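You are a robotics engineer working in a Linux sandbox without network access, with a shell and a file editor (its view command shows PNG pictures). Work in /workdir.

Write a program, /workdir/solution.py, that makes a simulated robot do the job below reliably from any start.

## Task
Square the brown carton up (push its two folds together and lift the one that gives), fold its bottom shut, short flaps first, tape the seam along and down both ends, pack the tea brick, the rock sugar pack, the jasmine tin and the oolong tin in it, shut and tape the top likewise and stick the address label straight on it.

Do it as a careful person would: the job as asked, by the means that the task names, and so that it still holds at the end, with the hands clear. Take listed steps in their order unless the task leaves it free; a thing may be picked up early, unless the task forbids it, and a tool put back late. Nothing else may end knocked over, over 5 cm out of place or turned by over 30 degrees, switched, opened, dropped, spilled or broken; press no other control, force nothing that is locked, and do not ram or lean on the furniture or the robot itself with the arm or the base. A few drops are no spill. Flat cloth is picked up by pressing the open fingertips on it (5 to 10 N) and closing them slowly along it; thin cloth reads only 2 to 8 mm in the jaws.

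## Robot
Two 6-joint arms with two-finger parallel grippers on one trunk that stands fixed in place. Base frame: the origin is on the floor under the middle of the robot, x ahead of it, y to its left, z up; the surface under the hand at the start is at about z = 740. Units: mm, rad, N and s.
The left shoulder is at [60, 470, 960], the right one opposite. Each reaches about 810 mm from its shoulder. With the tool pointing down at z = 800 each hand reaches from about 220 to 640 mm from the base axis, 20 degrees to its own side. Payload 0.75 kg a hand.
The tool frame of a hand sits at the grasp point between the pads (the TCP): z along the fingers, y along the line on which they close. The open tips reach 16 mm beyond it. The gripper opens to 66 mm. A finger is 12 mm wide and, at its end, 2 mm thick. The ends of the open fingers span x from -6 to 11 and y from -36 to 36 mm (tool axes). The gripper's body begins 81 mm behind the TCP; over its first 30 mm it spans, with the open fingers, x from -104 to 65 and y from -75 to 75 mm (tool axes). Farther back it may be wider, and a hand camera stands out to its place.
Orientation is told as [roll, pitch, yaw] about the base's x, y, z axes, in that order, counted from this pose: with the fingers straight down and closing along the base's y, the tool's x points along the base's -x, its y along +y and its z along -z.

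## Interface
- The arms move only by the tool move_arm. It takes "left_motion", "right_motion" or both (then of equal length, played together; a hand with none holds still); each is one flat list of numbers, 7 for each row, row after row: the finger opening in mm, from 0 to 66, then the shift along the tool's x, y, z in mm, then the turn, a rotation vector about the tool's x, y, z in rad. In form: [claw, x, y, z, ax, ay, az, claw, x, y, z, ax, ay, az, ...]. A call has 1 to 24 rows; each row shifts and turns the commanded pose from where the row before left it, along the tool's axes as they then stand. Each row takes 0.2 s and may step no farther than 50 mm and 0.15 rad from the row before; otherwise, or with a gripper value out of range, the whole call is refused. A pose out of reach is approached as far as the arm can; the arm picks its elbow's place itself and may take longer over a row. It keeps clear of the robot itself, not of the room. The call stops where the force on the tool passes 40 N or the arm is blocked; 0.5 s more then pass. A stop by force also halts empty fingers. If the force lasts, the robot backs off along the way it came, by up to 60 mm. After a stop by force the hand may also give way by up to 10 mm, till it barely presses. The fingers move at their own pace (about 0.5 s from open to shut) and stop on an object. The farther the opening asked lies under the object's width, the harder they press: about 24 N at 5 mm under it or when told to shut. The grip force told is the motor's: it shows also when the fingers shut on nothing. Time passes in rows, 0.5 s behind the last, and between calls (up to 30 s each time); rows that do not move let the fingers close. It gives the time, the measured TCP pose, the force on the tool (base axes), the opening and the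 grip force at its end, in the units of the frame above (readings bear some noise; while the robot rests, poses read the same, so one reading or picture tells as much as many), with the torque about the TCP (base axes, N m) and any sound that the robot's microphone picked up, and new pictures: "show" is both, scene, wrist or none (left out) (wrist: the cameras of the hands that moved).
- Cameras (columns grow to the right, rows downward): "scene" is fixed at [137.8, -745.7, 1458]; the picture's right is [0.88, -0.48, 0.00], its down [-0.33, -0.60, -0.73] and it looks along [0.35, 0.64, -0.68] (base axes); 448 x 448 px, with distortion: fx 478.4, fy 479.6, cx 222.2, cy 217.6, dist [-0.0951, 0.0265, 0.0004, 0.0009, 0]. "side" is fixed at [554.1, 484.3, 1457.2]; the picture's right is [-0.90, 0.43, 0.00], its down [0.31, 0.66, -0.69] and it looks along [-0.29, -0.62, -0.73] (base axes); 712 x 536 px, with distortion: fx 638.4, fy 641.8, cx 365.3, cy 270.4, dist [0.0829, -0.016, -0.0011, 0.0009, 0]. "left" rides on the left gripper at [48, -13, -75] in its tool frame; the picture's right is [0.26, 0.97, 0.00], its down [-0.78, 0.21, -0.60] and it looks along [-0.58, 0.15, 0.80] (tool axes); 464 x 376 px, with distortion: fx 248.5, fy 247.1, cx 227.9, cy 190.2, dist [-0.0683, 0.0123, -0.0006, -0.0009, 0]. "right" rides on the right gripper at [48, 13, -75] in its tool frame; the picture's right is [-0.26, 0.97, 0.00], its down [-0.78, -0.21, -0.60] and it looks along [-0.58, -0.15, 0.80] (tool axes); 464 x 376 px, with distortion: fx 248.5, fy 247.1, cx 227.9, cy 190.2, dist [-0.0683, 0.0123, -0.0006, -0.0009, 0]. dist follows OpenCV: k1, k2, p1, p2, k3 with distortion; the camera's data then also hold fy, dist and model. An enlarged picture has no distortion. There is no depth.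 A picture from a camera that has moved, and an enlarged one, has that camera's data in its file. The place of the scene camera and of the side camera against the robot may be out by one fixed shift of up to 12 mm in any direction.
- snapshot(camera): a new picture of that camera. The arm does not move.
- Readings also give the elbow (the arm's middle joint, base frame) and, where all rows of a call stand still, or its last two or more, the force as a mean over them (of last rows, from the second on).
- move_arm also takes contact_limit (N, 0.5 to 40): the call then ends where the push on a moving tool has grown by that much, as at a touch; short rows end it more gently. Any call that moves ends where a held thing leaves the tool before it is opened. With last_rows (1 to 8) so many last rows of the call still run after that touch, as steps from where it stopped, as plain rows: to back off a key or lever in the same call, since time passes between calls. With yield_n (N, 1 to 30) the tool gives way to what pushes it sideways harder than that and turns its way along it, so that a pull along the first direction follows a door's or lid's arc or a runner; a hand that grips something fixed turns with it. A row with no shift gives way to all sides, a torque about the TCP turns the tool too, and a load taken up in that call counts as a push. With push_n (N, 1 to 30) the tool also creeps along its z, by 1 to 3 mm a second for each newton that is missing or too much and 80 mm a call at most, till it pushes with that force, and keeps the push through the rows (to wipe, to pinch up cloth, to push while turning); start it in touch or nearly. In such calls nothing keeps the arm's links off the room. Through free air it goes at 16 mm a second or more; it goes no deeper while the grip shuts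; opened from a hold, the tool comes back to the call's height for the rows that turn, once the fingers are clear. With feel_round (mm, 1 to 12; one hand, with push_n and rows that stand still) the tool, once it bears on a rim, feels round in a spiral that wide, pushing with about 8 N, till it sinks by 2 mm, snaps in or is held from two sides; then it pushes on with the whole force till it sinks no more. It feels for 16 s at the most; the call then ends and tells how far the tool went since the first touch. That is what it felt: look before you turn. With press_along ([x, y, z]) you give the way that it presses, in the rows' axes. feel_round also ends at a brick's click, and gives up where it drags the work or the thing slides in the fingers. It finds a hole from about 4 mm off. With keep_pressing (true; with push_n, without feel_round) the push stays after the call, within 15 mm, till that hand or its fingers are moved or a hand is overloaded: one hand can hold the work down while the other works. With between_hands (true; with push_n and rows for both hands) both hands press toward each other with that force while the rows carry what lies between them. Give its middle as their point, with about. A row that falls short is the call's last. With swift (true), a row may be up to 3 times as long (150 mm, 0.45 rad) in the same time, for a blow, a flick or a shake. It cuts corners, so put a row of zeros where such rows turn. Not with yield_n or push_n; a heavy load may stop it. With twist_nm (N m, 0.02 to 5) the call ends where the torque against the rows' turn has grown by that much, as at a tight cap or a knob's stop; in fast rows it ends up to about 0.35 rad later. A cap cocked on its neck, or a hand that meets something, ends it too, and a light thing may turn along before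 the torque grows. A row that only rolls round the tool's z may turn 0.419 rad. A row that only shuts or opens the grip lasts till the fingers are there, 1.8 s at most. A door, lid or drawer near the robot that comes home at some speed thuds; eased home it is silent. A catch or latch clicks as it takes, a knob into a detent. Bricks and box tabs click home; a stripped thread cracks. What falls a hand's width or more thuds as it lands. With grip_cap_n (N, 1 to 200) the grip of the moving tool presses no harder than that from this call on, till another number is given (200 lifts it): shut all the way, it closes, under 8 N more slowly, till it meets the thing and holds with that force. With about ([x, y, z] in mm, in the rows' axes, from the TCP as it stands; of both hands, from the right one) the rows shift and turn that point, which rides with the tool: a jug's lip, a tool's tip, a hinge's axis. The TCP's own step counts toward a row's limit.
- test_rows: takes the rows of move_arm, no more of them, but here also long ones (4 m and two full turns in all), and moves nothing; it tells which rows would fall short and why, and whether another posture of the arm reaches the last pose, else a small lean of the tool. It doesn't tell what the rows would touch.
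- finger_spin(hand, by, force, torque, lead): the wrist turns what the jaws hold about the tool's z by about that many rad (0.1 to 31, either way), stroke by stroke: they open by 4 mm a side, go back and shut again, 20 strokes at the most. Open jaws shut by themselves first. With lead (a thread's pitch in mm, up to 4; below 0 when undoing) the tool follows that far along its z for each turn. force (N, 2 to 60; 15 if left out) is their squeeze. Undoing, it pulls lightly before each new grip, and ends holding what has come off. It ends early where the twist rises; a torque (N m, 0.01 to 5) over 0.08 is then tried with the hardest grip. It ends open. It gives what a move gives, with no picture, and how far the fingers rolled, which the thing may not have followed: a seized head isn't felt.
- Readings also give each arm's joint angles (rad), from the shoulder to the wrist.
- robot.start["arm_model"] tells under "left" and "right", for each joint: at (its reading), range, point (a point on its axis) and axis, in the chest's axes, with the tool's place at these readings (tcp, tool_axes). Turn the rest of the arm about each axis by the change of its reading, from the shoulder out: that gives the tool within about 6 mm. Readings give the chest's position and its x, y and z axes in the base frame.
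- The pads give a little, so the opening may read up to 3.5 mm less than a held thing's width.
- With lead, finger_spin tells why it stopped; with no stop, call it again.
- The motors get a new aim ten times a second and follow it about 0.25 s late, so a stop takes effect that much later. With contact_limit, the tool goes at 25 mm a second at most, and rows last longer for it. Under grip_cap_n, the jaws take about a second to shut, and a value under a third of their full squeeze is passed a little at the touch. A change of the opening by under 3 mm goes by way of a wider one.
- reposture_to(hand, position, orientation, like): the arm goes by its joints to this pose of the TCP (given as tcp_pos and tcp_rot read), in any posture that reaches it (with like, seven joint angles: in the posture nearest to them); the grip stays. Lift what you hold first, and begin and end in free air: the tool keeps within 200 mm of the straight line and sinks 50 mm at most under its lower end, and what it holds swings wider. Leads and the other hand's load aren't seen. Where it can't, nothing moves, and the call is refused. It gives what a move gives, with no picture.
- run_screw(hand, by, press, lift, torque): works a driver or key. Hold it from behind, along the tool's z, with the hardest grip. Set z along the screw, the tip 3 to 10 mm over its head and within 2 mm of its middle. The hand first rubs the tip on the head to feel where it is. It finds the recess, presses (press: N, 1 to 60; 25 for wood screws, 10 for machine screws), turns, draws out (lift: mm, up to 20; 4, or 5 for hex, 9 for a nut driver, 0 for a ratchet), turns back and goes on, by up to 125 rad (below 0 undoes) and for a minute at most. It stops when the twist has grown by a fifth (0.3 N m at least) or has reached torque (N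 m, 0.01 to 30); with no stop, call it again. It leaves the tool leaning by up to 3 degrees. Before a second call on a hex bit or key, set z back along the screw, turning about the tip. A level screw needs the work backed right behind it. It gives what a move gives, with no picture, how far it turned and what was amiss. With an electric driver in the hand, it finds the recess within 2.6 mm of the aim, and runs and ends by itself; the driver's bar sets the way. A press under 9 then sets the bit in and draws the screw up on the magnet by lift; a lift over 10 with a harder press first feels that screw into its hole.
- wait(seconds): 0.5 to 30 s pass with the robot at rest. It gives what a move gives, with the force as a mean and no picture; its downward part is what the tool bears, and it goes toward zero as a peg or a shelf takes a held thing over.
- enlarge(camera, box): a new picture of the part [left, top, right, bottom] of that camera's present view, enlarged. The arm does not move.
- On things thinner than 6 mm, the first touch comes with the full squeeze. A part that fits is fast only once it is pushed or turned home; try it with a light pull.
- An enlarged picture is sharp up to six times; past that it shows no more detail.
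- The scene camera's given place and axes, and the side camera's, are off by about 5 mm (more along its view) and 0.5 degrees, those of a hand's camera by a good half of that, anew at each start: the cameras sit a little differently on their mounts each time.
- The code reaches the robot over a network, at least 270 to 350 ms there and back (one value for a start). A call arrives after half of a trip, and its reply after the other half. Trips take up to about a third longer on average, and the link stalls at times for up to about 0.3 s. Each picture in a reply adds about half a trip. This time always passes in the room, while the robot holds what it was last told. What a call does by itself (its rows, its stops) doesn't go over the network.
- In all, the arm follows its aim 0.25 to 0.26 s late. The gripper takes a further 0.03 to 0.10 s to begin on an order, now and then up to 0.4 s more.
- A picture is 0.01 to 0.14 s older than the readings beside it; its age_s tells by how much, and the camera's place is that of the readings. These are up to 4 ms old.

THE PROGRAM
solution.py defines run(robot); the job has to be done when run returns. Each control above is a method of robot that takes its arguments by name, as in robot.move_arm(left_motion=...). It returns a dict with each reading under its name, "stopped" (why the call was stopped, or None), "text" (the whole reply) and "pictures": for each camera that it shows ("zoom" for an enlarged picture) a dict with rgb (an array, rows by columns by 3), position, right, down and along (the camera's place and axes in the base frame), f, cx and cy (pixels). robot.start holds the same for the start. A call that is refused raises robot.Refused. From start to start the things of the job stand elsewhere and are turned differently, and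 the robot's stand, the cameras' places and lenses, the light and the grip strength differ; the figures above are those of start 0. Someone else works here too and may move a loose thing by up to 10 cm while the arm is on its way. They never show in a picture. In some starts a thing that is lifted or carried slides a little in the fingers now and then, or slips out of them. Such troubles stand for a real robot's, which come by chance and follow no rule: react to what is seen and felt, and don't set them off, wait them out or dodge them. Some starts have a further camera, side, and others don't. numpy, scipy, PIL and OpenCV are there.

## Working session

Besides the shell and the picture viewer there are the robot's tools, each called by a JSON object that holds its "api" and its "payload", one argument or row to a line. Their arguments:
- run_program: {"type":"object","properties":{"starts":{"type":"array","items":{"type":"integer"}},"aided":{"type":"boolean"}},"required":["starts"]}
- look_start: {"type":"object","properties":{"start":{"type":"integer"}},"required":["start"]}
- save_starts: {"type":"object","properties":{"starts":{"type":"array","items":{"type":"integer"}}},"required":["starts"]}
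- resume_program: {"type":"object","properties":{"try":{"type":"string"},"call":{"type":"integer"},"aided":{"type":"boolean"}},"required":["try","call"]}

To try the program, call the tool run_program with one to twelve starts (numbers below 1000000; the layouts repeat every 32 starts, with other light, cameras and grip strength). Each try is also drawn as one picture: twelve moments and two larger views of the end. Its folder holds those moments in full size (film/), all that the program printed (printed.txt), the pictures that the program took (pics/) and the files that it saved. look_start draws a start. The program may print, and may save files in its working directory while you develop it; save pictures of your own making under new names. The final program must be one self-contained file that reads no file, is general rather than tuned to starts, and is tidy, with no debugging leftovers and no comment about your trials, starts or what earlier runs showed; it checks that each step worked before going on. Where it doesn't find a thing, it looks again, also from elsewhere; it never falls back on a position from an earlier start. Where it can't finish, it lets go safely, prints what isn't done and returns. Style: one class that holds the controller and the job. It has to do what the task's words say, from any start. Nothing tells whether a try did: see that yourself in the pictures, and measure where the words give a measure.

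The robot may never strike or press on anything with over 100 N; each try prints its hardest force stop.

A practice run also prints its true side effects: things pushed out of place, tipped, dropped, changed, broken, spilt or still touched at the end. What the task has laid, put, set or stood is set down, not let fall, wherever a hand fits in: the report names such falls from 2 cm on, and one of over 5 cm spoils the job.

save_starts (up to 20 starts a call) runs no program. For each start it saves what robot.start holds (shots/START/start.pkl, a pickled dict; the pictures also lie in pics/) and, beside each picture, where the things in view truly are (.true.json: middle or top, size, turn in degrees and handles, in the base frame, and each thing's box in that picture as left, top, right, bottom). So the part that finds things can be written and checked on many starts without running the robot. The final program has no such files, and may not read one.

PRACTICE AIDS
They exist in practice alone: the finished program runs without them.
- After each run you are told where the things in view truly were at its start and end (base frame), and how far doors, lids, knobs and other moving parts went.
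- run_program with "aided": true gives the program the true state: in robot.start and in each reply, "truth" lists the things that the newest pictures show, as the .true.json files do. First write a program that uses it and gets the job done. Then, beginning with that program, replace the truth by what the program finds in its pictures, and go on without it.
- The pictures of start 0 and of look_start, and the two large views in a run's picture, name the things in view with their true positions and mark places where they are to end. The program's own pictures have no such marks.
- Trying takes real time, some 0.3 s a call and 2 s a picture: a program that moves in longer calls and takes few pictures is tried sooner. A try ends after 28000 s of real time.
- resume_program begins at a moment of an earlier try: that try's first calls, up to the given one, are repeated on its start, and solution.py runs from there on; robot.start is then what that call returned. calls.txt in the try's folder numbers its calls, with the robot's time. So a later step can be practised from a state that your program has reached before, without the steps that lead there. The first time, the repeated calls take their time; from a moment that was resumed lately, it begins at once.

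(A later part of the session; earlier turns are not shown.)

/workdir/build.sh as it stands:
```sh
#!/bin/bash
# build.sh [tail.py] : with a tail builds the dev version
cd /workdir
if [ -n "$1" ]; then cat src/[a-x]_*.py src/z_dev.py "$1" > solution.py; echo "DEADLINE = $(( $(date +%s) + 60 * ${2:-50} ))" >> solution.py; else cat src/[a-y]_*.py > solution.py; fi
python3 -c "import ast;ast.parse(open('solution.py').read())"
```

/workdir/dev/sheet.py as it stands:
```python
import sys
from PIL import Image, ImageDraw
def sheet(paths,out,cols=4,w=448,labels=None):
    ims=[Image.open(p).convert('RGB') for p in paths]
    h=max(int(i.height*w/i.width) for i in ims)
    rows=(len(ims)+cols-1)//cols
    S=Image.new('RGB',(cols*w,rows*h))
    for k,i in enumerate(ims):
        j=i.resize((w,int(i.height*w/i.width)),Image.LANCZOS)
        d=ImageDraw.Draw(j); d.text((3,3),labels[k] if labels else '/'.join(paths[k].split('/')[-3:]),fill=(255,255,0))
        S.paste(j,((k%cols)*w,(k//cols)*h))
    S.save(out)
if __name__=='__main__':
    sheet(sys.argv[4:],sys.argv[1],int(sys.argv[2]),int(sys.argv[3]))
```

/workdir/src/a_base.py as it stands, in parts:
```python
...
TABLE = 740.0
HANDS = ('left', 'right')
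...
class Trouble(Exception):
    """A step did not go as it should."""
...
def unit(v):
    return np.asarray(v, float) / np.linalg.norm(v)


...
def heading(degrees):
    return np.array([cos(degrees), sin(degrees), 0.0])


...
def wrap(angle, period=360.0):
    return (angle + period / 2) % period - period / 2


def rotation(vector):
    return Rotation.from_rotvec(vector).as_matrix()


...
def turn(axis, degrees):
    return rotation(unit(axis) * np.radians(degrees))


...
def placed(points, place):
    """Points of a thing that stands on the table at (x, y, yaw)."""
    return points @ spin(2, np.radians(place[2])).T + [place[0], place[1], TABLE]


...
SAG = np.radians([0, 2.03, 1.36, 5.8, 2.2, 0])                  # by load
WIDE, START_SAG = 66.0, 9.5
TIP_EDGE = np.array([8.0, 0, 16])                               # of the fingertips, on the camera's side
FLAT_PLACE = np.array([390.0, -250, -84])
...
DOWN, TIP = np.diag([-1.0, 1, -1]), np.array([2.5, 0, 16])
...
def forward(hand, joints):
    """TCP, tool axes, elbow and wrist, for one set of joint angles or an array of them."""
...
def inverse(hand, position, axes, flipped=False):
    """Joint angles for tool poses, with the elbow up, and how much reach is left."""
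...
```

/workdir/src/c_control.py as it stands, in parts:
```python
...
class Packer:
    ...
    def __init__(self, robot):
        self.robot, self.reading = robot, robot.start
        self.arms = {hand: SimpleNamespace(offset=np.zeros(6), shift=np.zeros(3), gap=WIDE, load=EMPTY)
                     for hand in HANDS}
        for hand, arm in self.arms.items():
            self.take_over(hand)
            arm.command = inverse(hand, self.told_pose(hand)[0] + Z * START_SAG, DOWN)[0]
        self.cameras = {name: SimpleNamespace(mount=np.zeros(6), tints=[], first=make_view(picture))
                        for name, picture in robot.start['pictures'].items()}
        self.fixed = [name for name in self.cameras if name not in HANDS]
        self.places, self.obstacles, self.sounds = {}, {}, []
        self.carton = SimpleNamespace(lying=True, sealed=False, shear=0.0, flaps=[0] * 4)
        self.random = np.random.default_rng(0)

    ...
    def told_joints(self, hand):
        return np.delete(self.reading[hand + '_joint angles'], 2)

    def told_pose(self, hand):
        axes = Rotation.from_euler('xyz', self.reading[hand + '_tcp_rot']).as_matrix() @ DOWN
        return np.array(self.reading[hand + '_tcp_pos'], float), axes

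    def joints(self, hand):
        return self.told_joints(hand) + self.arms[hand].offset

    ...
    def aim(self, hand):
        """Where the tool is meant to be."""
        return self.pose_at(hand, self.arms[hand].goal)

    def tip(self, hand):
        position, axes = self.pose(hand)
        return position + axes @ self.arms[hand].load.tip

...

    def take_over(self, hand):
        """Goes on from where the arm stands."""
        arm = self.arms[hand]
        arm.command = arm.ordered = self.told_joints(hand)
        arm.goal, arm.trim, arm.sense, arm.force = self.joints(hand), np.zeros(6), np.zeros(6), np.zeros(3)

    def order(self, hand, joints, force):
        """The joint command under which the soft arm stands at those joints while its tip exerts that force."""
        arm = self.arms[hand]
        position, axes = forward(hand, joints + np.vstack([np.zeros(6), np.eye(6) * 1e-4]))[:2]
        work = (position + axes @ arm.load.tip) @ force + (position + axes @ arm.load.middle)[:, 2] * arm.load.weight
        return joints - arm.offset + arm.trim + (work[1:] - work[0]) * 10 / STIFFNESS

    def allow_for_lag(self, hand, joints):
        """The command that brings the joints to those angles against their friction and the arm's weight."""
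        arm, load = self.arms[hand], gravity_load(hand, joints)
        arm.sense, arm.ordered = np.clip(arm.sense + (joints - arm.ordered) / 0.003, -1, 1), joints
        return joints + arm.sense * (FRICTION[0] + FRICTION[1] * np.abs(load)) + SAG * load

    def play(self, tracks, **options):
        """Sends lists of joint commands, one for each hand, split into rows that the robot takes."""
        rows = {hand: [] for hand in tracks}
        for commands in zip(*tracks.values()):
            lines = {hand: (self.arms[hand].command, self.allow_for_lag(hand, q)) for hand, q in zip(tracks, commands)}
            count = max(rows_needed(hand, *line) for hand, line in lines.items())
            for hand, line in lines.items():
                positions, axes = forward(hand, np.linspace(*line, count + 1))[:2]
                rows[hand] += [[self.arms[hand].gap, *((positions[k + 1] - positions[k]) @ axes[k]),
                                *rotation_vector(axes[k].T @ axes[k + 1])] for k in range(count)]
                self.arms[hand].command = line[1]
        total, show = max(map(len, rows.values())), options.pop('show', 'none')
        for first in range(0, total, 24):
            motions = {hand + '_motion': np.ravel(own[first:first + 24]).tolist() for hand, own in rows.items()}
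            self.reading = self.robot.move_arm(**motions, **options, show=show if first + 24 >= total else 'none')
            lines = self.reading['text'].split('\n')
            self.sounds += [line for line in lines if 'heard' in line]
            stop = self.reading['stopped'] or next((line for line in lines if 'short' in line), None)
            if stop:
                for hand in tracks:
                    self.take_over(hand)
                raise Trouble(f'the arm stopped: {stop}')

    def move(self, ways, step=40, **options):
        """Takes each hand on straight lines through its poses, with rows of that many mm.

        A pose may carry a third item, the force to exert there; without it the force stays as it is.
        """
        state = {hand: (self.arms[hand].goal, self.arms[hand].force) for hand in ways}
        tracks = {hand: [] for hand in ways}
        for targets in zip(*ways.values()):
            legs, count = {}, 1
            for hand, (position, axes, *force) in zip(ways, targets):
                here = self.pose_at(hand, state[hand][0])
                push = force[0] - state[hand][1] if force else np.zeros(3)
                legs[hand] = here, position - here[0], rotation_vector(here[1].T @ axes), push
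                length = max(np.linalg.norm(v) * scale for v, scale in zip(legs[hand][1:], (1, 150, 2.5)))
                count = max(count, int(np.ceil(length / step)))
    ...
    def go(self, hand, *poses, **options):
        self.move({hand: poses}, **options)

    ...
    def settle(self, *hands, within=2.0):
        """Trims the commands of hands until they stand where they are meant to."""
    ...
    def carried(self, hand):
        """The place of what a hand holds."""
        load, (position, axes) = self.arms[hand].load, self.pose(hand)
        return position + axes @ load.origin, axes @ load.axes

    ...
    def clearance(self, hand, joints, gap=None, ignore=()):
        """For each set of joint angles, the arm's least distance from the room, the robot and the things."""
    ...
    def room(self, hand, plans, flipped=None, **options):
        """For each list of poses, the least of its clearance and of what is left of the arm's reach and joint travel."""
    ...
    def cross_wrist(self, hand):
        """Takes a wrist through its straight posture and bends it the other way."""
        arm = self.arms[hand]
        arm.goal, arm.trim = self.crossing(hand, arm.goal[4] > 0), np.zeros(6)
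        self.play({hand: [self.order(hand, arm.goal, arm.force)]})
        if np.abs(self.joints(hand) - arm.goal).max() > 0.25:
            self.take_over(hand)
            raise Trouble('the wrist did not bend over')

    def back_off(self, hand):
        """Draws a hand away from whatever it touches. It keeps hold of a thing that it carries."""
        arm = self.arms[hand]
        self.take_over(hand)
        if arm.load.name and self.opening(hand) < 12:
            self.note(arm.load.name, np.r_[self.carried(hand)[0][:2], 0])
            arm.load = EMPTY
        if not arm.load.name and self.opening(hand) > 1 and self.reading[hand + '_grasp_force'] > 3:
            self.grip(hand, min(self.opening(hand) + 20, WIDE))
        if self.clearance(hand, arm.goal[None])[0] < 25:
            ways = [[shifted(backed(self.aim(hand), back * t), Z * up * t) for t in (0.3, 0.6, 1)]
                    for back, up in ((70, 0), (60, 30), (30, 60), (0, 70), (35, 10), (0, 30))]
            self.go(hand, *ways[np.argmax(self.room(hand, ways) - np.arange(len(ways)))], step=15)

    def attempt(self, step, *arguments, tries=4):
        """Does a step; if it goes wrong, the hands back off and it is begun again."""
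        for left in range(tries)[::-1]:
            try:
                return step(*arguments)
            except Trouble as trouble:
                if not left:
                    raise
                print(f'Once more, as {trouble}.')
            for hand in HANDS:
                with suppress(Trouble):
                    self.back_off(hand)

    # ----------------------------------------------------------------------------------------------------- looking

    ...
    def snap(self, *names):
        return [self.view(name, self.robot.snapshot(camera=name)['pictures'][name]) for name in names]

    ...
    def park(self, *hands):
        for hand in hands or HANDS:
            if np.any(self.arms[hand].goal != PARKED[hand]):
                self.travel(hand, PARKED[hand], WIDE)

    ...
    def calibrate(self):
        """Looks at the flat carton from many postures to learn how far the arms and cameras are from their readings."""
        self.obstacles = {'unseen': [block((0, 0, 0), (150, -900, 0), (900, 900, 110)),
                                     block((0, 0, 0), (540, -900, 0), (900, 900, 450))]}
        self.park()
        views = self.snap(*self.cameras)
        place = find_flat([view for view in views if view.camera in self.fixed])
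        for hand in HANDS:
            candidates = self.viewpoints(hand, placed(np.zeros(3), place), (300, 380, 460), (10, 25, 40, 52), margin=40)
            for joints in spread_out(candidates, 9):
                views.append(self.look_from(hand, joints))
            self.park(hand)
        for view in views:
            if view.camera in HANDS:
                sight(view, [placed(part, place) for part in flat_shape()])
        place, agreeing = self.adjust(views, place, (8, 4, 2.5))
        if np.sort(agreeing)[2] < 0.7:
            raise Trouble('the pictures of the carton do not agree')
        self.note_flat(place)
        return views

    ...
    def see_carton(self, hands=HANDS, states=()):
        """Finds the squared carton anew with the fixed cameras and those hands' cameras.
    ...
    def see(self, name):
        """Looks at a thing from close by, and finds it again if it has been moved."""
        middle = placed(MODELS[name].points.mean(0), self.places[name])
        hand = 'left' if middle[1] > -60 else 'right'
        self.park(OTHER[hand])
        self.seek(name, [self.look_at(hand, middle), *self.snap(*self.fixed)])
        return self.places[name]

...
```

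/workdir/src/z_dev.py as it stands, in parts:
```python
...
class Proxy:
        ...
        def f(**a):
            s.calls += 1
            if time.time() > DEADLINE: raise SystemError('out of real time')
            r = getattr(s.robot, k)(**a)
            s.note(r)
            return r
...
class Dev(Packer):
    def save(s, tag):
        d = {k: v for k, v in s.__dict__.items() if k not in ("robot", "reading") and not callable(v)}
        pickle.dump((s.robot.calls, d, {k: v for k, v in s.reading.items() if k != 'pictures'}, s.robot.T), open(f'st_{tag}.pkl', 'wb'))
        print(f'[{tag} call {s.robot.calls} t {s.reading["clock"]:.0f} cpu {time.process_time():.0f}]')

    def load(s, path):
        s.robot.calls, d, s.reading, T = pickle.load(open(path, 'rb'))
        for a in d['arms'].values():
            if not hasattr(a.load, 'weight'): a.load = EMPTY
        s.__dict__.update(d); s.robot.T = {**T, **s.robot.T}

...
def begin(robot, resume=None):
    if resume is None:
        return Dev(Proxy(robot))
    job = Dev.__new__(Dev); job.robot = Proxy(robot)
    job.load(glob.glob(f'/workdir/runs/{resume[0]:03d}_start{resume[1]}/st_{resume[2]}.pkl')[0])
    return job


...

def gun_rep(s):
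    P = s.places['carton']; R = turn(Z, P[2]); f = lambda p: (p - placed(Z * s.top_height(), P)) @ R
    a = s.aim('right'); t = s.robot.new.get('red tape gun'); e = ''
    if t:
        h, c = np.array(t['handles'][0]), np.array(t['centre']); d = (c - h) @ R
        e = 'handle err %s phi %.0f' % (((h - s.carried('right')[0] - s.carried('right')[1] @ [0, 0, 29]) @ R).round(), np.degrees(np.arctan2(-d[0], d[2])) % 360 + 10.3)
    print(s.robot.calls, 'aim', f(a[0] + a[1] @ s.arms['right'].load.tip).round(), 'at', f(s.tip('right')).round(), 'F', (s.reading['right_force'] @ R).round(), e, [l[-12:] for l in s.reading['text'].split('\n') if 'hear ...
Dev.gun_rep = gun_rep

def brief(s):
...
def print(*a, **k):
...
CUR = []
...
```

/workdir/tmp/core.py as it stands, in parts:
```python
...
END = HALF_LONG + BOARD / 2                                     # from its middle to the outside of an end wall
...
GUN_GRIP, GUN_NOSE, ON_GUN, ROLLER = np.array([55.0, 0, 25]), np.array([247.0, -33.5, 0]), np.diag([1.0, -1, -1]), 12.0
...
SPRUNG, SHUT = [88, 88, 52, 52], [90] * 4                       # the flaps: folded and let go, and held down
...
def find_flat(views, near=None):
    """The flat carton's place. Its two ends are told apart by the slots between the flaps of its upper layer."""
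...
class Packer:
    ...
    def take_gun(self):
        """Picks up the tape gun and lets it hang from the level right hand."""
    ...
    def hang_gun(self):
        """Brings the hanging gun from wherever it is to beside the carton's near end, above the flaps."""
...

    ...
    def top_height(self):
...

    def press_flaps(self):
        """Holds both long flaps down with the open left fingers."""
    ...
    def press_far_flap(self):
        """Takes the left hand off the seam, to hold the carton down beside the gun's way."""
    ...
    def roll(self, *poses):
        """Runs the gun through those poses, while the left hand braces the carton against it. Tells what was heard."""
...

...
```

{"api": "run_program", "payload": {
  "starts": [2],
  "aided": true
}}

```text
start 2: the program ran to its end; ended at 51 s after 25 calls; force stops 0; side effects: none; picture: runs/103_start2/film.png
truly, at the start (base frame, mm): brown carton middle [461.0, -188.0, 742.0], turned -103.0 degrees; tea brick middle [478.0, 72.0, 753.0], turned 84.0 degrees; brown carton inside top [418.0, -179.0, 823.0], turned -103.0 degrees; rock sugar pack middle [521.0, 254.0, 758.0], turned 140.0 degrees; jasmine tin middle [300.0, 67.0, 760.0], turned 56.0 degrees; oolong tin middle [357.0, 168.0, 760.0], turned -128.0 degrees; address label middle [647.0, 147.0, 815.0], turned -103.0 degrees; brown carton left bottom flap middle [382.0, -140.0, 748.0], turned to 0.0 degrees (shut 90.0, open 0.0); brown carton front bottom flap middle [372.0, -168.0, 742.0], turned to 0.0 degrees (shut 90.0, open 0.0); brown carton back bottom flap middle [337.0, -324.0, 751.0], turned to 0.0 degrees (shut 90.0, open 0.0); brown carton left wall middle [468.0, -159.0, 748.0], turned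 to 2.0 degrees (shut 90.0, open 0.0); brown carton right bottom flap middle [334.0, -355.0, 745.0], turned to -0.0 degrees (shut 90.0, open 0.0); brown carton back wall middle [426.0, -344.0, 751.0], turned to 178.0 degrees (shut 90.0, open 0.0); brown carton right wall middle [420.0, -374.0, 745.0], turned to 2.0 degrees (shut 90.0, open 0.0); brown carton left top flap middle [553.0, -178.0, 748.0], turned to 0.0 degrees (shut 90.0, open 0.0); brown carton front top flap middle [550.0, -208.0, 742.0], turned to 0.0 degrees (shut 90.0, open 0.0)
truly, at the end (base frame, mm): brown carton middle [461.0, -188.0, 742.0], turned -103.0 degrees; tea brick middle [478.0, 72.0, 753.0], turned 84.0 degrees; brown carton inside top [418.0, -179.0, 823.0], turned -103.0 degrees; rock sugar pack middle [521.0, 254.0, 758.0], turned 140.0 degrees; jasmine tin middle [300.0, 67.0, 760.0], turned 56.0 degrees; oolong tin middle [357.0, 168.0, 760.0], turned -128.0 degrees; address label middle [647.0, 147.0, 815.0], turned -103.0 degrees; brown carton back bottom flap middle [337.0, -324.0, 751.0], turned to 0.0 degrees (shut 90.0, open 0.0); brown carton right bottom flap middle [334.0, -355.0, 745.0], turned to -0.0 degrees (shut 90.0, open 0.0); brown carton back wall middle [426.0, -344.0, 751.0], turned to 178.0 degrees (shut 90.0, open 0.0); brown carton right wall middle [420.0, -374.0, 745.0], turned to 2.0 degrees (shut 90.0, open 0.0); brown carton right top flap middle [505.0, -393.0, 745.0], turned to -0.0 degrees (shut 90.0, open 0.0); brown carton back top flap middle [515.0, -364.0, 751.0], turned to 0.0 degrees (shut 90.0, open 0.0); brown carton front bottom flap middle [372.0, -168.0, 742.0], turned to 0.0 degrees (shut 90.0, open 0.0); brown carton left bottom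 flap middle [382.0, -140.0, 748.0], turned to 0.0 degrees (shut 90.0, open 0.0)
truly, parts that move: brown carton left bottom flap turns from 90 (shut) to 0 (open) degrees: 0 at the start, 0 to 0 on the way, 0 at the end; brown carton front bottom flap turns from 90 (shut) to 0 (open) degrees: 0 at the start, 0 to 0 on the way, 0 at the end; brown carton back bottom flap turns from 90 (shut) to 0 (open) degrees: 0 at the start, 0 to 0 on the way, 0 at the end; brown carton left wall turns from 90 (shut) to 0 (open) degrees: 2 at the start, 2 to 2 on the way, 2 at the end; brown carton right bottom flap turns from 90 (shut) to 0 (open) degrees: -0 at the start, -0 to -0 on the way, -0 at the end; brown carton back wall turns from 90 (shut) to 0 (open) degrees: 178 at the start, 178 to 178 on the way, 178 at the end; brown carton right wall turns from 90 (shut) to 0 (open) degrees: 2 at the start, 2 to 2 on the way, 2 at the end; brown carton left top flap turns from 90 (shut) to 0 (open) degrees: 0 at the start, 0 to 0 on the way, 0 at the end
```

```bash
cd /workdir; cat runs/103_start2/log.txt | cut -c1-250
```

```text
parked right t 7.3 told-ordered [-0.001  0.002  0.007  0.005 -0.008 -0.012] told-cmd [ 0.004  0.014  0.006 -0.006 -0.004 -0.005] pos [ 0.9  0.5 -2. ] model-told [ 0.2 -0.1  0. ]
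parked left t 7.3 told-ordered [-0.001  0.002 -0.003  0.002  0.004 -0.002] told-cmd [ 0.004  0.028 -0.004 -0.006  0.009  0.005] pos [ 0.1 -0.1  0.1] model-told [-0.1  0.  -0.1]
    ['clock: 8.4']
same right t 8.4 told-ordered [-0.001 -0.002  0.007  0.005 -0.006 -0.007] told-cmd [ 0.004  0.01   0.006 -0.006 -0.002 -0.   ] pos [ 0.   0.6 -1.2] model-told [-0.3 -0.1 -0. ]
crossing right t 15.8 told-ordered [-0.001 -0.004 -0.005  0.018 -0.001 -0.022] told-cmd [ 0.004  0.004  0.016  0.028  0.002 -0.029] pos [-0.9 -0.1  3.1] model-told [-0.4 -0.4  0.4]
    ['clock: 16.9']
same right t 16.9 told-ordered [-0.001 -0.002 -0.005  0.017 -0.001 -0.022] told-cmd [ 0.004  0.006  0.016  0.027  0.002 -0.029] pos [-0.5 -0.2  2. ] model-told [-0.2 -0.4 -0.7]
    ['clock: 19.0']
crossed right t 19.0 told-ordered [-0.004 -0.001 -0.007 -0.011  0.001  0.015] told-cmd [ 0.001  0.007  0.014 -0.01   0.004  0.008] pos [-0.4 -2.5  2.9] model-told [ 0.1 -0.   0.2]
 down right t 20.1 told-ordered [ 0.001  0.002  0.003 -0.006 -0.003 -0.   ] told-cmd [-0.004  0.022  0.003 -0.016 -0.005  0.007] pos [ 0.  1. -3.] model-told [-0.2 -0.1 -0.5]
 up right t 21.2 told-ordered [-0.003 -0.001  0.002 -0.006  0.003  0.008] told-cmd [ 0.002  0.007  0.023 -0.005  0.006  0.001] pos [-0.7 -2.1 -0.9] model-told [ 0.  -0.5 -0.2]
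    ['clock: 23.3']
crossed right t 23.3 told-ordered [-0.003 -0.001 -0.005 -0.006  0.002  0.004] told-cmd [ 0.002  0.007  0.016  0.004 -0.001 -0.003] pos [-1.  -1.8  3.5] model-told [ 0.  -0.2  0.2]
 down right t 24.4 told-ordered [ 0.003  0.002  0.004  0.005 -0.002 -0.003] told-cmd [-0.002  0.022  0.004  0.016 -0.006 -0.01 ] pos [ 0.8  1.5 -3.7] model-told [0.1 0.2 0.5]
 up right t 25.5 told-ordered [-0.003 -0.001  0.009 -0.011  0.002  0.008] told-cmd [ 0.002  0.007  0.03  -0.012  0.005  0.015] pos [-1.7 -1.5 -2.7] model-told [-0.2 -0.4  0.3]
    ['clock: 27.6']
crossed right t 27.6 told-ordered [-0.003 -0.001 -0.001  0.008 -0.004 -0.015] told-cmd [ 0.002  0.007  0.02  -0.002 -0.001 -0.008] pos [-0.5 -0.9  1.8] model-told [-0.2 -0.1  0.1]
 down right t 28.9 told-ordered [-0.003  0.002  0.004  0.001 -0.003 -0.003] told-cmd [-0.008  0.022  0.004 -0.009 -0.005  0.004] pos [-0.4 -1.4 -3. ] model-told [-0.1 -0.6  0.5]
 up right t 30.0 told-ordered [-0.01  -0.001 -0.001 -0.008 -0.009  0.008] told-cmd [-0.005  0.007  0.02  -0.007 -0.006  0.001] pos [-1.6 -3.7  0.4] model-told [ 0.1  0.2 -0.1]
    ['clock: 32.1']
crossed right t 32.1 told-ordered [-0.01  -0.001 -0.007 -0.008  0.     0.008] told-cmd [-0.005  0.007  0.014  0.002 -0.003  0.001] pos [-2.5 -5.1  4.6] model-told [0.1 0.  0.8]
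 down right t 33.4 told-ordered [ 0.006  0.002  0.006  0.003  0.002 -0.006] told-cmd [ 0.001  0.022  0.006  0.014 -0.002 -0.013] pos [ 0.9  2.5 -4.3] model-told [-0.   0.3  0.5]
 up right t 34.7 told-ordered [-0.006 -0.001  0.002 -0.003 -0.008 -0.003] told-cmd [-0.001  0.007  0.023 -0.004 -0.005  0.004] pos [-0.8 -1.8 -0.2] model-told [-0.1 -0.   0.4]
rows right t 37.2 told-ordered [-0.006 -0.001 -0.001  0.008 -0.006 -0.013] told-cmd [-0.001  0.007  0.02  -0.002 -0.003 -0.006] pos [-0.9 -2.1  1.8] model-told [-0.3  0.  -0.2]
rows right t 39.5 told-ordered [-0.006  0.001 -0.003 -0.001 -0.008 -0.001] told-cmd [-0.001  0.009  0.018 -0.002 -0.011  0.006] pos [-0.1 -2.   0.9] model-told [-0.1 -0.  -0.3]
parked right t 46.8 told-ordered [-0.005 -0.009  0.008  0.006  0.008 -0.01 ] told-cmd [-0.01   0.003  0.007 -0.005  0.005 -0.003] pos [-3.4  0.7 -0.3] model-told [-0.1 -0.2  0.4]
stopped in row 1 (right hand): the force on the tool changed by as much as was asked; the commanded pose now lies on the row's line, as far along as the tool got
after right t 48.2 told-ordered [-0.012 -0.01   0.019  0.008  0.011 -0.022] told-cmd [-0.017  0.002  0.018 -0.003  0.008 -0.015] pos [-5.3 -0.  -3.4] model-told [-0.1 -0.1 -0.3]
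after left t 48.2 told-ordered [-0.003 -0.005  0.002  0.002 -0.001 -0.005] told-cmd [ 0.002  0.021  0.001 -0.006  0.004  0.002] pos [0.1 1.2 1.5] model-told [ 0.1 -0.2  0.5]
wiggle left t 49.5 told-ordered [-0.006 -0.016  0.002  0.002 -0.003 -0.005] told-cmd [-0.001  0.01   0.001 -0.006  0.002  0.002] pos [0.  3.  6.3] model-told [0.4 0.4 0. ]
wiggle left t 50.8 told-ordered [-0.01  -0.019  0.004  0.002  0.002 -0.005] told-cmd [-0.005  0.007  0.003 -0.006  0.007  0.002] pos [-0.   5.1  6.3] model-told [-0.3  0.4 -0.7]
```

```bash
cd /workdir/runs; echo START0 top; sed -n 231,280p 102_start0/log.txt | cut -c1-170 | sed 's/heard: //g; s/  */ /g'
```

```text
START0 top
==== 10 taping the top
580 seat [ 1. 0.6 0.2 -0.3] 0.8 21.9 24.2
585 seat [ 2.8 1.8 -5. -1. ] 0.87 21.9 23.4
589 seen [ 390.1 -203.8 109.8 -0.6 88.9 89.8 52.1 53. ] agree 0.70 true-seen [-0.8 -0.4]
 off(a,y,yaw) -0 1 -0 z 792 tilt 90 BB=90 BT=52 FB=90 FT=52 LB=90 LT=87 LW=90 RB=90 RT=87
595 aim [-125. 0. -47.] at [-123. 1. -42.] F [-8. -1. -8.] handle err [-1. -1. 2.] phi 232 ['rip'] box -1 1 0
596 aim [-125. -0. -31.] at [-119. 2. -29.] F [-2. 1. -8.] handle err [1. 0. 5.] phi 231 box -1 1 0
597 aim [-125. 0. -31.] at [-118. 2. -25.] F [-5. -1. -8.] handle err [3. 0. 4.] phi 232 box 0 1 0
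598 aim [-125. 0. -14.] at [-117. 3. -9.] F [-5. -2. -9.] handle err [3. 1. 5.] phi 229 ['rip'] box 0 1 0
599 aim [-107. -0. 16.] at [-110. 2. 13.] F [-2. -4. -7.] handle err [ 0. 2. -1.] phi 202 box 0 1 0
600 aim [-103. -0. 12.] at [-117. 4. 6.] F [-5. -4. -0.] handle err [-1. 1. -1.] phi 193 ['rip'] box 0 1 0
601 aim [-88. -0. 16.] at [-94. 3. 12.] F [-2. -1. -7.] handle err [-2. 1. -1.] phi 186 box 0 1 0
602 aim [-65. 0. 12.] at [-77. 0. 11.] F [-2. 4. 3.] handle err [-3. -0. -1.] phi 181 ['rip'] box 0 1 0
603 aim [-10. 0. 12.] at [-26. -3. 11.] F [-3. 3. 5.] handle err [-3. -1. -0.] phi 177 ['rd: rip, rip'] box 0 1 0
609 aim [108. 0. 12.] at [92. -4. 11.] F [-4. 2. 5.] handle err [-2. -3. -0.] phi 166 ['ip, rip, rip'] box 0 1 0
611 aim [131. 0. -15.] at [126. 0. -11.] F [-5. 2. -1.] handle err [-3. -3. 3.] phi 98 box -1 1 0
614 aim [125. -0. -15.] at [123. -3. -8.] F [12. -3. -7.] handle err [-3. -4. 7.] phi 102 ['rip'] box -1 1 0
615 aim [125. 0. -32.] at [120. -3. -25.] F [-1. 2. -1.] handle err [-4. -4. 7.] phi 105 box -1 1 0
616 aim [125. 0. -32.] at [114. -6. -26.] F [ 6. -0. -2.] handle err [-3. -4. 10.] phi 108 ['rip'] box -1 1 0
617 aim [125. 0. -49.] at [113. -5. -44.] F [ 3. 2. -8.] handle err [-4. -5. 11.] phi 109 ['d: snap, rip'] box -1 1 0
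618 aim [137. 0. -47.] at [134. -1. -45.] F [-0. 0. -7.] handle err [-4. -5. 10.] phi 114 box -1 1 0
619 aim [213. 0. 60.] at [211. -0. 59.] F [ 8. -4. -5.] handle err [-10. -4. 6.] phi 159 ['snap'] box -1 1 0
Once more, as the tape broke off.
623 seat [ 6.1 1.7 -5.5 0.9] 0.88 22.0 23.6
624 seat [ 6.5 0.4 -3.5 1.1] 0.84 22.0 23.6
628 seen [ 389. -203.7 110.2 -0.7 189.6 164.9 97.6 90.1] agree 0.65 true-seen [-1.1 -1.7]
 off(a,y,yaw) -1 1 0 z 792 tilt 90 BB=90 BT=90 FB=90 FT=90 LB=90 LT=90 LW=90 RB=90 RT=90
637 aim [-125. -0. -47.] at [-121. 1. -42.] F [-7. -2. -7.] handle err [-1. 2. 4.] phi 231 ['rip'] box -1 0 -0
638 aim [-125. 0. -31.] at [-117. 3. -30.] F [-2. 1. -9.] handle err [0. 2. 6.] phi 231 box -1 0 -0
639 aim [-125. 0. -31.] at [-115. 4. -25.] F [-6. -0. -6.] handle err [1. 2. 7.] phi 230 box -1 0 -0
640 aim [-125. -0. -14.] at [-113. 4. -11.] F [-3. -2. -8.] handle err [2. 2. 7.] phi 228 box -1 0 -0
641 aim [-125. -0. -14.] at [-113. 3. -10.] F [-7. -3. -7.] handle err [2. 2. 7.] phi 228 ['rip'] box -1 0 -0
642 aim [-107. 0. 16.] at [-110. 1. 13.] F [-3. -4. -7.] handle err [1. 2. 3.] phi 200 box -1 0 -0
643 aim [-103. 0. 12.] at [-118. 8. -5.] F [-6. -4. -5.] handle err [1. 2. 2.] phi 189 ['rip'] box -1 0 -0
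644 aim [-88. -0. 16.] at [-95. -2. 12.] F [-1. -3. -6.] handle err [0. 1. 1.] phi 183 box -1 0 -0
645 aim [-65. -0. 12.] at [-78. -2. 10.] F [-3. 3. 4.] handle err [-1. -0. 1.] phi 178 ['rip'] box -1 0 -0
646 aim [-10. 0. 12.] at [-26. -4. 9.] F [-3. 4. 4.] handle err [-0. -3. 2.] phi 174 ['rd: rip, rip'] box -1 0 -0
651 aim [108. -0. 12.] at [88. -6. 7.] F [-5. 2. 4.] handle err [ 0. -3. 3.] phi 163 ['ip, rip, rip'] box -1 0 -0
653 aim [131. 0. -15.] at [125. -3. -7.] F [-3. 4. -1.] handle err [-1. -6. 1.] phi 94 box -1 0 -0
658 aim [125. -0. -15.] at [123. -3. -9.] F [12. -3. -8.] handle err [ 0. -5. 3.] phi 98 ['rip'] box -1 0 -0
659 aim [125. -0. -32.] at [123. -0. -28.] F [-1. 3. -1.] handle err [ 1. -5. 3.] phi 99 ['rip'] box -1 0 -0
660 aim [125. -0. -49.] at [122. 0. -48.] F [ 5. 1. -7.] handle err [ 1. -5. 3.] phi 101 ['rip'] box -1 0 -0
661 aim [137. 0. -47.] at [138. 2. -49.] F [-0. -1. -7.] handle err [ 0. -7. 4.] phi 106 box -1 0 -0
662 aim [213. -0. 60.] at [216. 3. 57.] F [ 7. -4. -4.] handle err [-2. -6. 4.] phi 152 ['snap'] box -1 0 -0
665 seat [ 7.4 0.9 -1.4 0.8] 0.8 21.9 22.8
669 seat [ 5.5 2. -4.5 1. ] 0.77 21.9 24.2
683 seen [ 388.9 -203.9 110. -0.3 127.8 159.4 125.7 133.5] agree 0.77 true-seen [-0. -1.8]
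 off(a,y,yaw) -1 0 -0 z 792 tilt 90 BB=90 BT=90 FB=90 FT=90 LB=90 LT=90 LW=90 RB=90 RT=90
 taped [1 1 1 1 1 1 1 1 1 1 1 1 1 1 1]
[10 call 691 t 1394 cpu 66]
```

```bash
cd /workdir/runs; echo START22; sed -n 73,98p 102_start22/log.txt | cut -c1-170 | sed 's/heard: //g; s/  */ /g';  echo START31; sed -n 231,258p 102_start31/log.txt | cut -c1-170 | sed 's/heard: //g; s/  */ /g'
```

```text
START22
==== 5 taping the bottom
168 seat [ 5.1 -7.5 3.7 4.1] 0.86 22.1 33.6
173 seat [ 3.9 -5.2 1.8 1.1] 0.87 21.8 31.6
177 seen [ 401.4 -170.5 108.4 -0. 89.5 88.6 52.7 52.6] agree 0.75 true-seen [-2.5 6.8]
 off(a,y,yaw) 8 0 1 z 871 tilt 90 BB=52 BT=2 FB=52 LB=87 LW=90 RB=87
184 aim [-125. 0. -47.] at [-123. 1. -41.] F [-6. -3. -8.] handle err [ 7. -6. 3.] phi 233 ['rip'] box 7 0 1
185 aim [-125. 0. -31.] at [-121. 1. -29.] F [-4. 0. -9.] handle err [ 7. -6. 3.] phi 235 ['rip'] box 10 0 1
186 aim [-125. -0. -14.] at [-121. 2. -11.] F [-4. 1. -9.] handle err [ 7. -7. 3.] phi 233 box 10 0 1
187 aim [-125. -0. -14.] at [-118. 3. -7.] F [-6. -0. -8.] handle err [ 8. -7. 3.] phi 234 ['rip'] box 12 1 1
188 aim [-107. 0. 16.] at [-110. -1. 17.] F [-2. 0. -8.] handle err [ 9. -6. 3.] phi 201 box 7 0 1
189 aim [-103. 0. 12.] at [-114. 2. 5.] F [-3. -2. -2.] handle err [ 9. -6. 3.] phi 192 ['rip'] box 7 0 1
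190 aim [-88. -0. 16.] at [-92. -1. 16.] F [-1. 0. -7.] handle err [10. -5. 4.] phi 185 box 7 0 1
191 aim [-65. 0. 12.] at [-76. -1. 9.] F [-3. 4. 1.] handle err [ 9. -5. 4.] phi 180 box 7 0 1
192 aim [-10. 0. 12.] at [-21. -2. 8.] F [-3. 2. 0.] handle err [ 9. -5. 3.] phi 176 box 7 0 1
197 aim [108. 0. 12.] at [99. -4. 9.] F [-5. 1. -0.] handle err [ 9. -4. 2.] phi 167 ['snap'] box 7 -1 1
199 aim [131. -0. -15.] at [126. -6. -8.] F [-8. 3. -2.] handle err [ 9. -1. 0.] phi 99 box 5 -2 -0
201 aim [125. 0. -15.] at [120. -2. -13.] F [13. -3. -7.] handle err [10. -2. 0.] phi 98 ['rip'] box 2 -2 1
202 aim [125. -0. -32.] at [120. -3. -29.] F [ 3. 1. -2.] handle err [10. -2. 1.] phi 98 ['rip'] box 1 -2 1
203 aim [125. 0. -49.] at [120. -2. -44.] F [ 4. -0. -2.] handle err [10. -2. 1.] phi 100 box 1 -2 1
204 aim [125. 0. -49.] at [119. -2. -45.] F [ 5. 1. -2.] handle err [10. -3. 1.] phi 100 ['rip'] box 0 -3 1
205 aim [137. -0. -47.] at [137. 1. -48.] F [-7. 4. -3.] handle err [ 9. -3. 1.] phi 106 box -1 -2 1
206 aim [213. 0. 60.] at [214. 1. 55.] F [ 2. -0. -8.] handle err [ 9. -3. 3.] phi 150 ['snap'] box -1 -2 1
Once more, as the tape broke off.
210 seat [ 0. 0. -14. -0.] 0.35 22.0 31.7
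Once more, as the tape gun is not in the hand.
212 seat [ 5.6 -4.7 6.6 2.7] 0.8 22.0 31.4
START31
==== 10 taping the top
535 seat [ 0.2 -4.5 2.3 1.2] 0.84 22.0 32.7
540 seat [ 0.5 -0.5 -0.9 -1.6] 0.87 21.7 32.9
544 seen [ 398.9 -200.8 110.8 0.2 88.6 88.7 52.7 52.6] agree 0.67 true-seen [-2.5 0.7]
 off(a,y,yaw) 2 1 -1 z 792 tilt 90 BB=90 BT=52 FB=90 FT=52 LB=90 LT=87 LW=90 RB=90 RT=87
553 aim [-125. 0. -47.] at [-126. -1. -42.] F [-9. -2. -8.] handle err [ 2. -0. 1.] phi 234 ['rip'] box 1 1 -1
554 aim [-125. -0. -31.] at [-123. -1. -30.] F [-5. -0. -9.] handle err [3. 0. 3.] phi 234 box 1 1 -1
555 aim [-125. 0. -31.] at [-113. 1. -27.] F [-7. -2. -7.] handle err [3. 0. 3.] phi 235 box 11 2 0
556 aim [-125. -0. -14.] at [-113. 3. -12.] F [-3. -2. -9.] handle err [2. 1. 4.] phi 233 box 12 2 0
557 aim [-125. -0. -14.] at [-112. 2. -11.] F [-7. -2. -8.] handle err [3. 0. 3.] phi 233 ['rip'] box 12 2 0
558 aim [-107. 0. 16.] at [-106. -0. 16.] F [-2. -3. -7.] handle err [2. 0. 0.] phi 203 box 12 2 0
559 aim [-103. 0. 12.] at [-108. 4. 4.] F [-3. -3. -4.] handle err [1. 1. 0.] phi 194 ['rip'] box 12 2 0
560 aim [-88. -0. 16.] at [-87. 1. 15.] F [-1. -4. -7.] handle err [0. 0. 1.] phi 188 box 12 2 0
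561 aim [-65. 0. 12.] at [-68. 4. 9.] F [-1. 1. -1.] handle err [0. 1. 1.] phi 182 ['rip'] box 12 2 0
562 aim [-10. -0. 12.] at [-13. 2. 9.] F [-3. 4. 3.] handle err [ 0. -0. 2.] phi 179 ['rd: rip, rip'] box 12 2 0
566 aim [108. -0. 12.] at [106. 4. 8.] F [-4. 2. 1.] handle err [-1. 0. 2.] phi 170 ['ip, rip, rip'] box 12 2 0
568 aim [131. -0. -15.] at [134. 3. -13.] F [-6. 3. -2.] handle err [-0. -0. 6.] phi 103 box 12 2 0
573 aim [125. 0. -15.] at [127. 2. -11.] F [14. -3. -6.] handle err [1. 0. 9.] phi 105 ['rip'] box 11 1 0
574 aim [125. 0. -32.] at [125. 2. -29.] F [ 3. 5. -2.] handle err [ 1. -1. 9.] phi 105 ['rip'] box 11 1 0
575 aim [125. -0. -49.] at [123. 1. -49.] F [ 6. 1. -5.] handle err [ 1. -2. 10.] phi 108 ['d: snap, rip'] box 11 1 0
576 aim [137. -0. -47.] at [128. -1. -51.] F [-1. 1. -7.] handle err [ 0. -1. 10.] phi 112 box 11 1 0
577 aim [213. -0. 60.] at [202. -1. 55.] F [ 6. -4. -6.] handle err [-6. -1. 8.] phi 157 ['snap'] box 11 1 0
Once more, as the tape broke off.
581 seat [ 2.4 -1.2 0.7 1.3] 0.86 22.0 33.2
582 seat [ 2.2 -1.7 0.8 1.2] 0.86 22.0 33.2
586 seen [ 395.8 -192.5 111.3 0.1 91.2 89.4 93.1 90.1] agree 0.65 true-seen [-5.4 8.8]
 off(a,y,yaw) 11 1 0 z 792 tilt 90 BB=90 BT=90 FB=90 FT=90 LB=90 LT=90 LW=90 RB=90 RT=90
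Once more, as the arm stopped: stopped in row 8 (right hand): the held thing left the tool; the commanded pose is now the measured one.
```

```bash
cd /workdir; ls runs/102_start22/pics | tail -24 | grep png | tr '\n' ' '; ls runs/102_start22/film; P=runs/102_start22/pics; python3 dev/sheet.py tmp/o.png 3 460 $(ls $P/*.png | tail -9)
```

```text
212_side.png 247_right.png 249_right.png 250_right.png 253_right.png 255_right.png 257_right.png 258_right.png 259_scene.png 260_right.png 261_left.png 262_side.png 00_0s.png
01_21s.png
02_56s.png
03_79s.png
04_130s.png
05_159s.png
06_219s.png
07_268s.png
08_371s.png
09_397s.png
10_497s.png
11_505s.png
```

View /workdir/tmp/o.png

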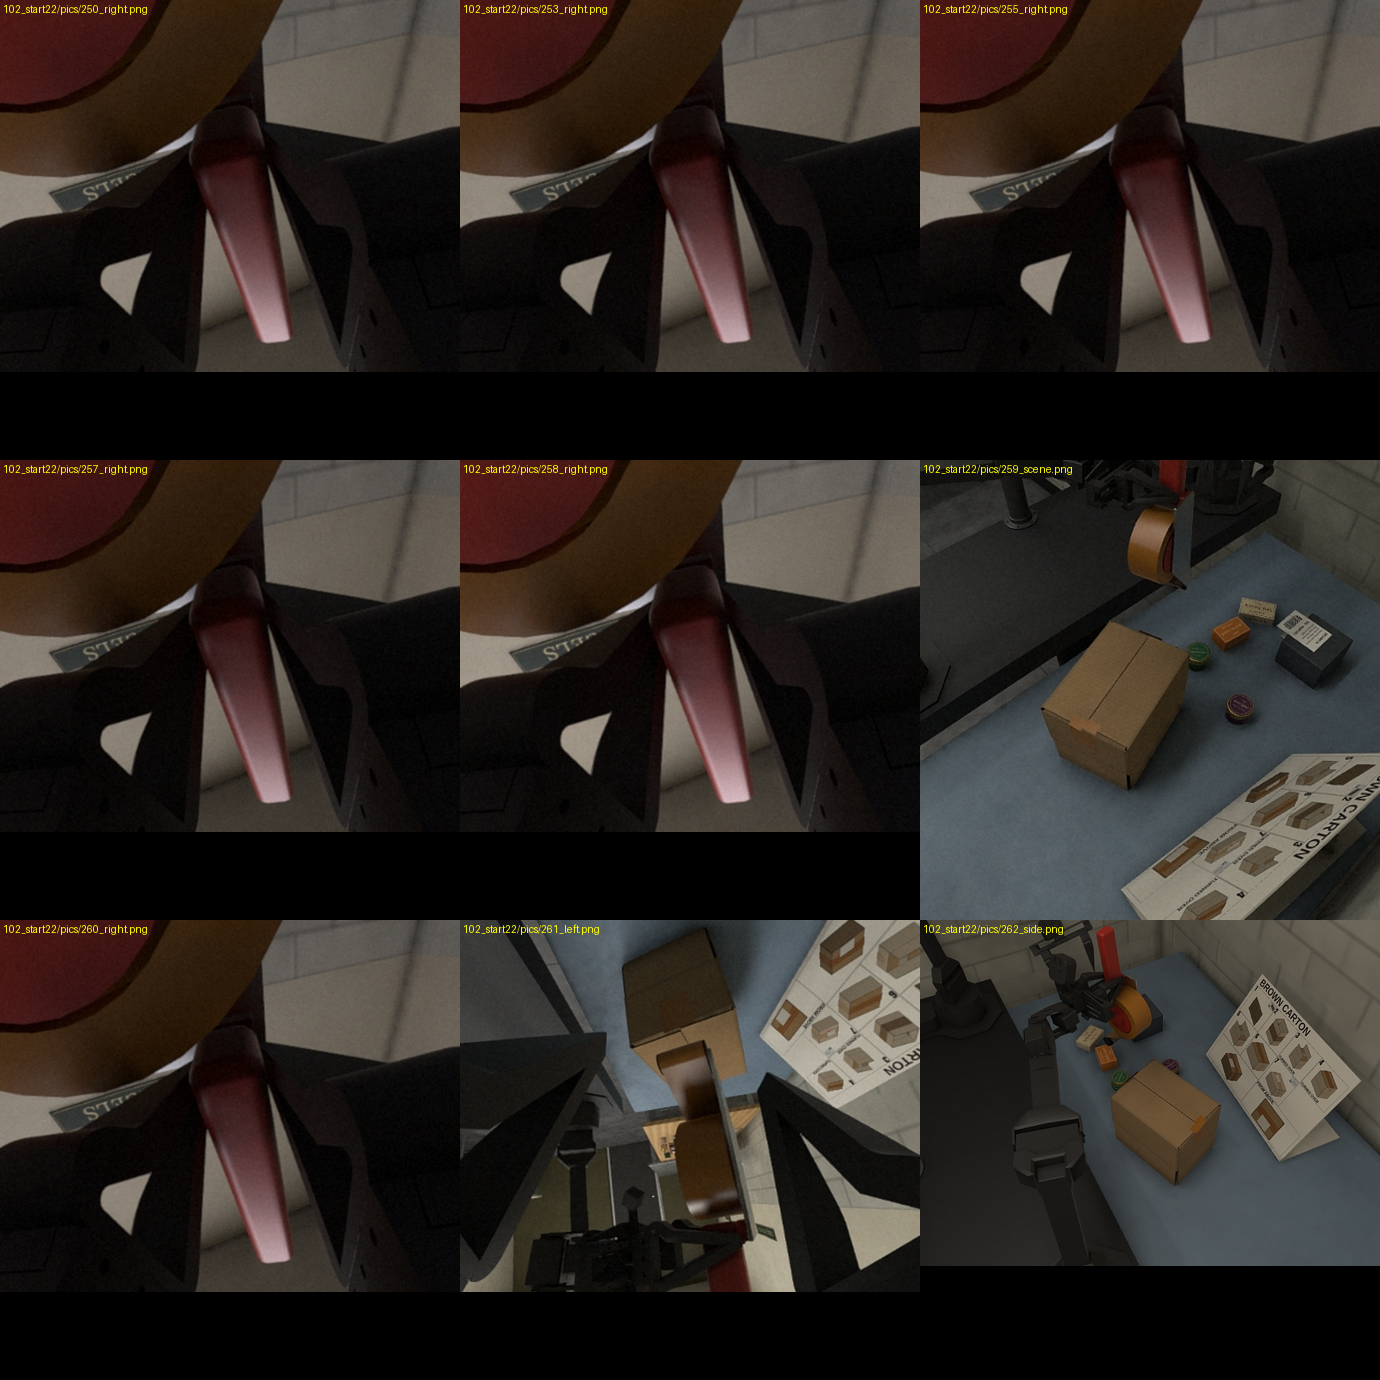

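```bash
cd /workdir; python3 - <<'E'
import re
p='src/c_control.py'; s=open(p).read()
s=s.replace('''        for hand, arm in self.arms.items():
            self.take_over(hand)
            arm.command = inverse(hand, self.told_pose(hand)[0] + Z * START_SAG, DOWN)[0]
''','''        for hand in HANDS:
            self.take_over(hand, True)
''')
s=s.replace('''    def take_over(self, hand):
        """Goes on from where the arm stands."""
        arm = self.arms[hand]
        arm.command = arm.ordered = self.told_joints(hand)
        arm.goal, arm.trim, arm.sense, arm.force = self.joints(hand), np.zeros(6), np.zeros(6), np.zeros(3)
''','''    def take_over(self, hand, stopped=False):
        """Goes on from where the arm stands. After a stop the robot's own command lies there too."""
        arm = self.arms[hand]
        arm.goal, arm.trim, arm.force = self.joints(hand), np.zeros(6), np.zeros(3)
        if stopped:
            arm.command, arm.ordered, arm.sense = self.told_joints(hand), self.told_joints(hand), np.zeros(6)
''')
s=s.replace('''                for hand in tracks:
                    self.take_over(hand)
                raise Trouble(f'the arm stopped: {stop}')
''','''                for hand in tracks:
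                    self.take_over(hand, True)
                raise Trouble(f'the arm stopped: {stop}')

    def reposture(self, hand):
        """Sends an arm to its goal by its joints. Unlike rows, which are steps, this sets the robot's command outright."""
        arm = self.arms[hand]
        command = self.allow_for_lag(hand, self.order(hand, arm.goal, arm.force))
        position, axes = forward(hand, command)[:2]
        try:
            self.reading = self.robot.reposture_to(
                hand=hand, position=position.tolist(), like=np.insert(command, 2, 0).tolist(),
                orientation=Rotation.from_matrix(axes @ DOWN).as_euler('xyz').tolist())
            arm.command = command
        except self.robot.Refused:
            self.take_over(hand)
            raise Trouble(f'the {hand} arm cannot take that posture')
''')
s=s.replace('''        self.play({hand: [self.order(hand, arm.goal, arm.force)]})
        if np.abs(self.joints(hand) - arm.goal).max() > 0.25:
            self.take_over(hand)
''','''        self.reposture(hand)
        if np.abs(self.joints(hand) - arm.goal).max() > 0.25:
            self.take_over(hand, True)
''')
s=s.replace('''        if self.clearance(hand, arm.goal[None])[0] < 25:
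''','''        if self.room(hand, [[self.aim(hand)]])[0] < 25:
''')
s=s.replace('''np.arange(len(ways)))], step=15)
''','''np.arange(len(ways)))], step=15)
        if self.room(hand, [[self.aim(hand)]], ignore=('carton',))[0] > 0:
            self.reposture(hand)
''')
s=s.replace('''        self.park()
        views = self.snap(*self.cameras)
        place = find_flat(''','''        for hand in HANDS:
            self.reposture(hand)
        self.park()
        views = self.snap(*self.cameras)
        place = find_flat(''')
open(p,'w').write(s)
p='src/a_base.py'; s=open(p).read()
s=s.replace("WIDE, START_SAG = 66.0, 9.5\n","WIDE = 66.0\n")
open(p,'w').write(s)
p='src/z_dev.py'; s=open(p).read()
a=s.index('def gun_rep(s):'); b=s.index('Dev.gun_rep = gun_rep')
s=s[:a]+'''def gun_rep(s, tag=''):
    P = s.places['carton']; R = turn(Z, P[2]); f = lambda p: (p - placed(Z * s.top_height(), P)) @ R
    a = s.aim('right'); t = s.robot.new.get('red tape gun'); e = ''
    if t:
        h, c = np.array(t['handles'][0]), np.array(t['centre']); A = s.carried('right')[1]
        u, w = unit(A @ [93.5, 17, 0]), unit(c - h); A = rotation(np.cross(u, w)) @ A; d = A[:, 0] @ R
        roller = f(h + A @ [235, -33.5, 0]); C = s.robot.new.get('brown carton')
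        if C:
            yaw = P[2] + wrap(C['yaw'] - P[2], 180); n = heading(yaw + 90); o = np.r_[C['centre'][:2], 0]
            o = o - n * 81.5 * np.sign((o - np.r_[P[:2], 0]) @ n)
            roller = (h + A @ [235, -33.5, 0] - o - Z * (TABLE + s.top_height())) @ turn(Z, yaw)
        e = 'TRUE %s phi %.0f dip %.0f' % (roller.round(), np.degrees(np.arctan2(-d[0], d[2])) % 360, np.degrees(np.arcsin(d[1])))
    print(s.robot.calls, tag, 'aim', f(a[0] + a[1] @ s.arms['right'].load.tip).round(), 'at', f(s.tip('right')).round(), 'F', (s.reading['right_force'] @ R).round(), e, ''.join(w[0] for w in ' '.join(s.sounds).replace(',', '').split() if w in ('rip', 'snap')).upper(), s.brief())
'''+s[b:]
open(p,'w').write(s)
E
cat > tmp/e104.py <<'E'
@guarded
def run(robot):
    j = begin(robot, (102, 22, '4')); CUR.append(j)
    j.see('tape gun'); j.take_gun(); j.hang_gun(); j.see_carton(('left',), [SPRUNG]); j.press_flaps()
    at, wall = j.rolling, END + ROLLER
    j.go('right', at(-wall - 55, 30, 205), at(-wall - 40, -40, 240), at(-wall - 18, -50, 245), step=20); j.settle('right')
    for up in (-50, -44, -38, -32, -26, -20, -14, -8): j.roll(at(-wall, up, 245, (4, 0)))
    j.roll(at(-wall, -6, 240), at(-wall, 10, 220), at(6 - END, ROLLER + 4, 190))
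    j.roll(at(10 - END, ROLLER, 185, (1, -6)))
    j.roll(at(12 - END, ROLLER + 5, 183), at(25 - END, ROLLER + 4, 180))
    j.roll(at(26 - END, ROLLER, 178, (0, -7)), at(-65, ROLLER, 175, (0, -7)))
    j.roll(at(-40, ROLLER, 175, (0, -7)))
    j.press_far_flap()
    j.save('x')
    def probe(y=0, phi=172, F=6, a=(-60, -15), dip=0):
        side = turn(Z, j.places['carton'][2]) @ Y * y
        def p(al, up, f): q = at(al, ROLLER + up, phi, (0, -f), dip); return q[0] + side, q[1], q[2]
        print('--', y, phi, F, a, dip)
        j.sounds = []; j.go('right', p(a[0], 14, 0), step=15); j.gun_rep('lift') if j.sounds else 0
        j.roll(p(a[0], 0, F), p(a[1], 0, F))
        j.sounds = []; j.go('right', p(a[1], 14, 0), step=15); j.gun_rep('up') if j.sounds else 0
    for y in (0, 5, 10, 15, 20, 25, 30, -4, -8, -12): probe(y=y)
    for phi in (150, 144, 138, 132, 192, 197, 202, 207): probe(y=8, phi=phi)
    for F in (1.5, 2.5, 3.5): probe(y=8, F=F)
    probe(y=8, a=(-15, -60))
    for dip in (12, 20): probe(y=8, dip=dip)
    j.save('y')
E
./build.sh tmp/e104.py 30
```

```text
(no output)
```

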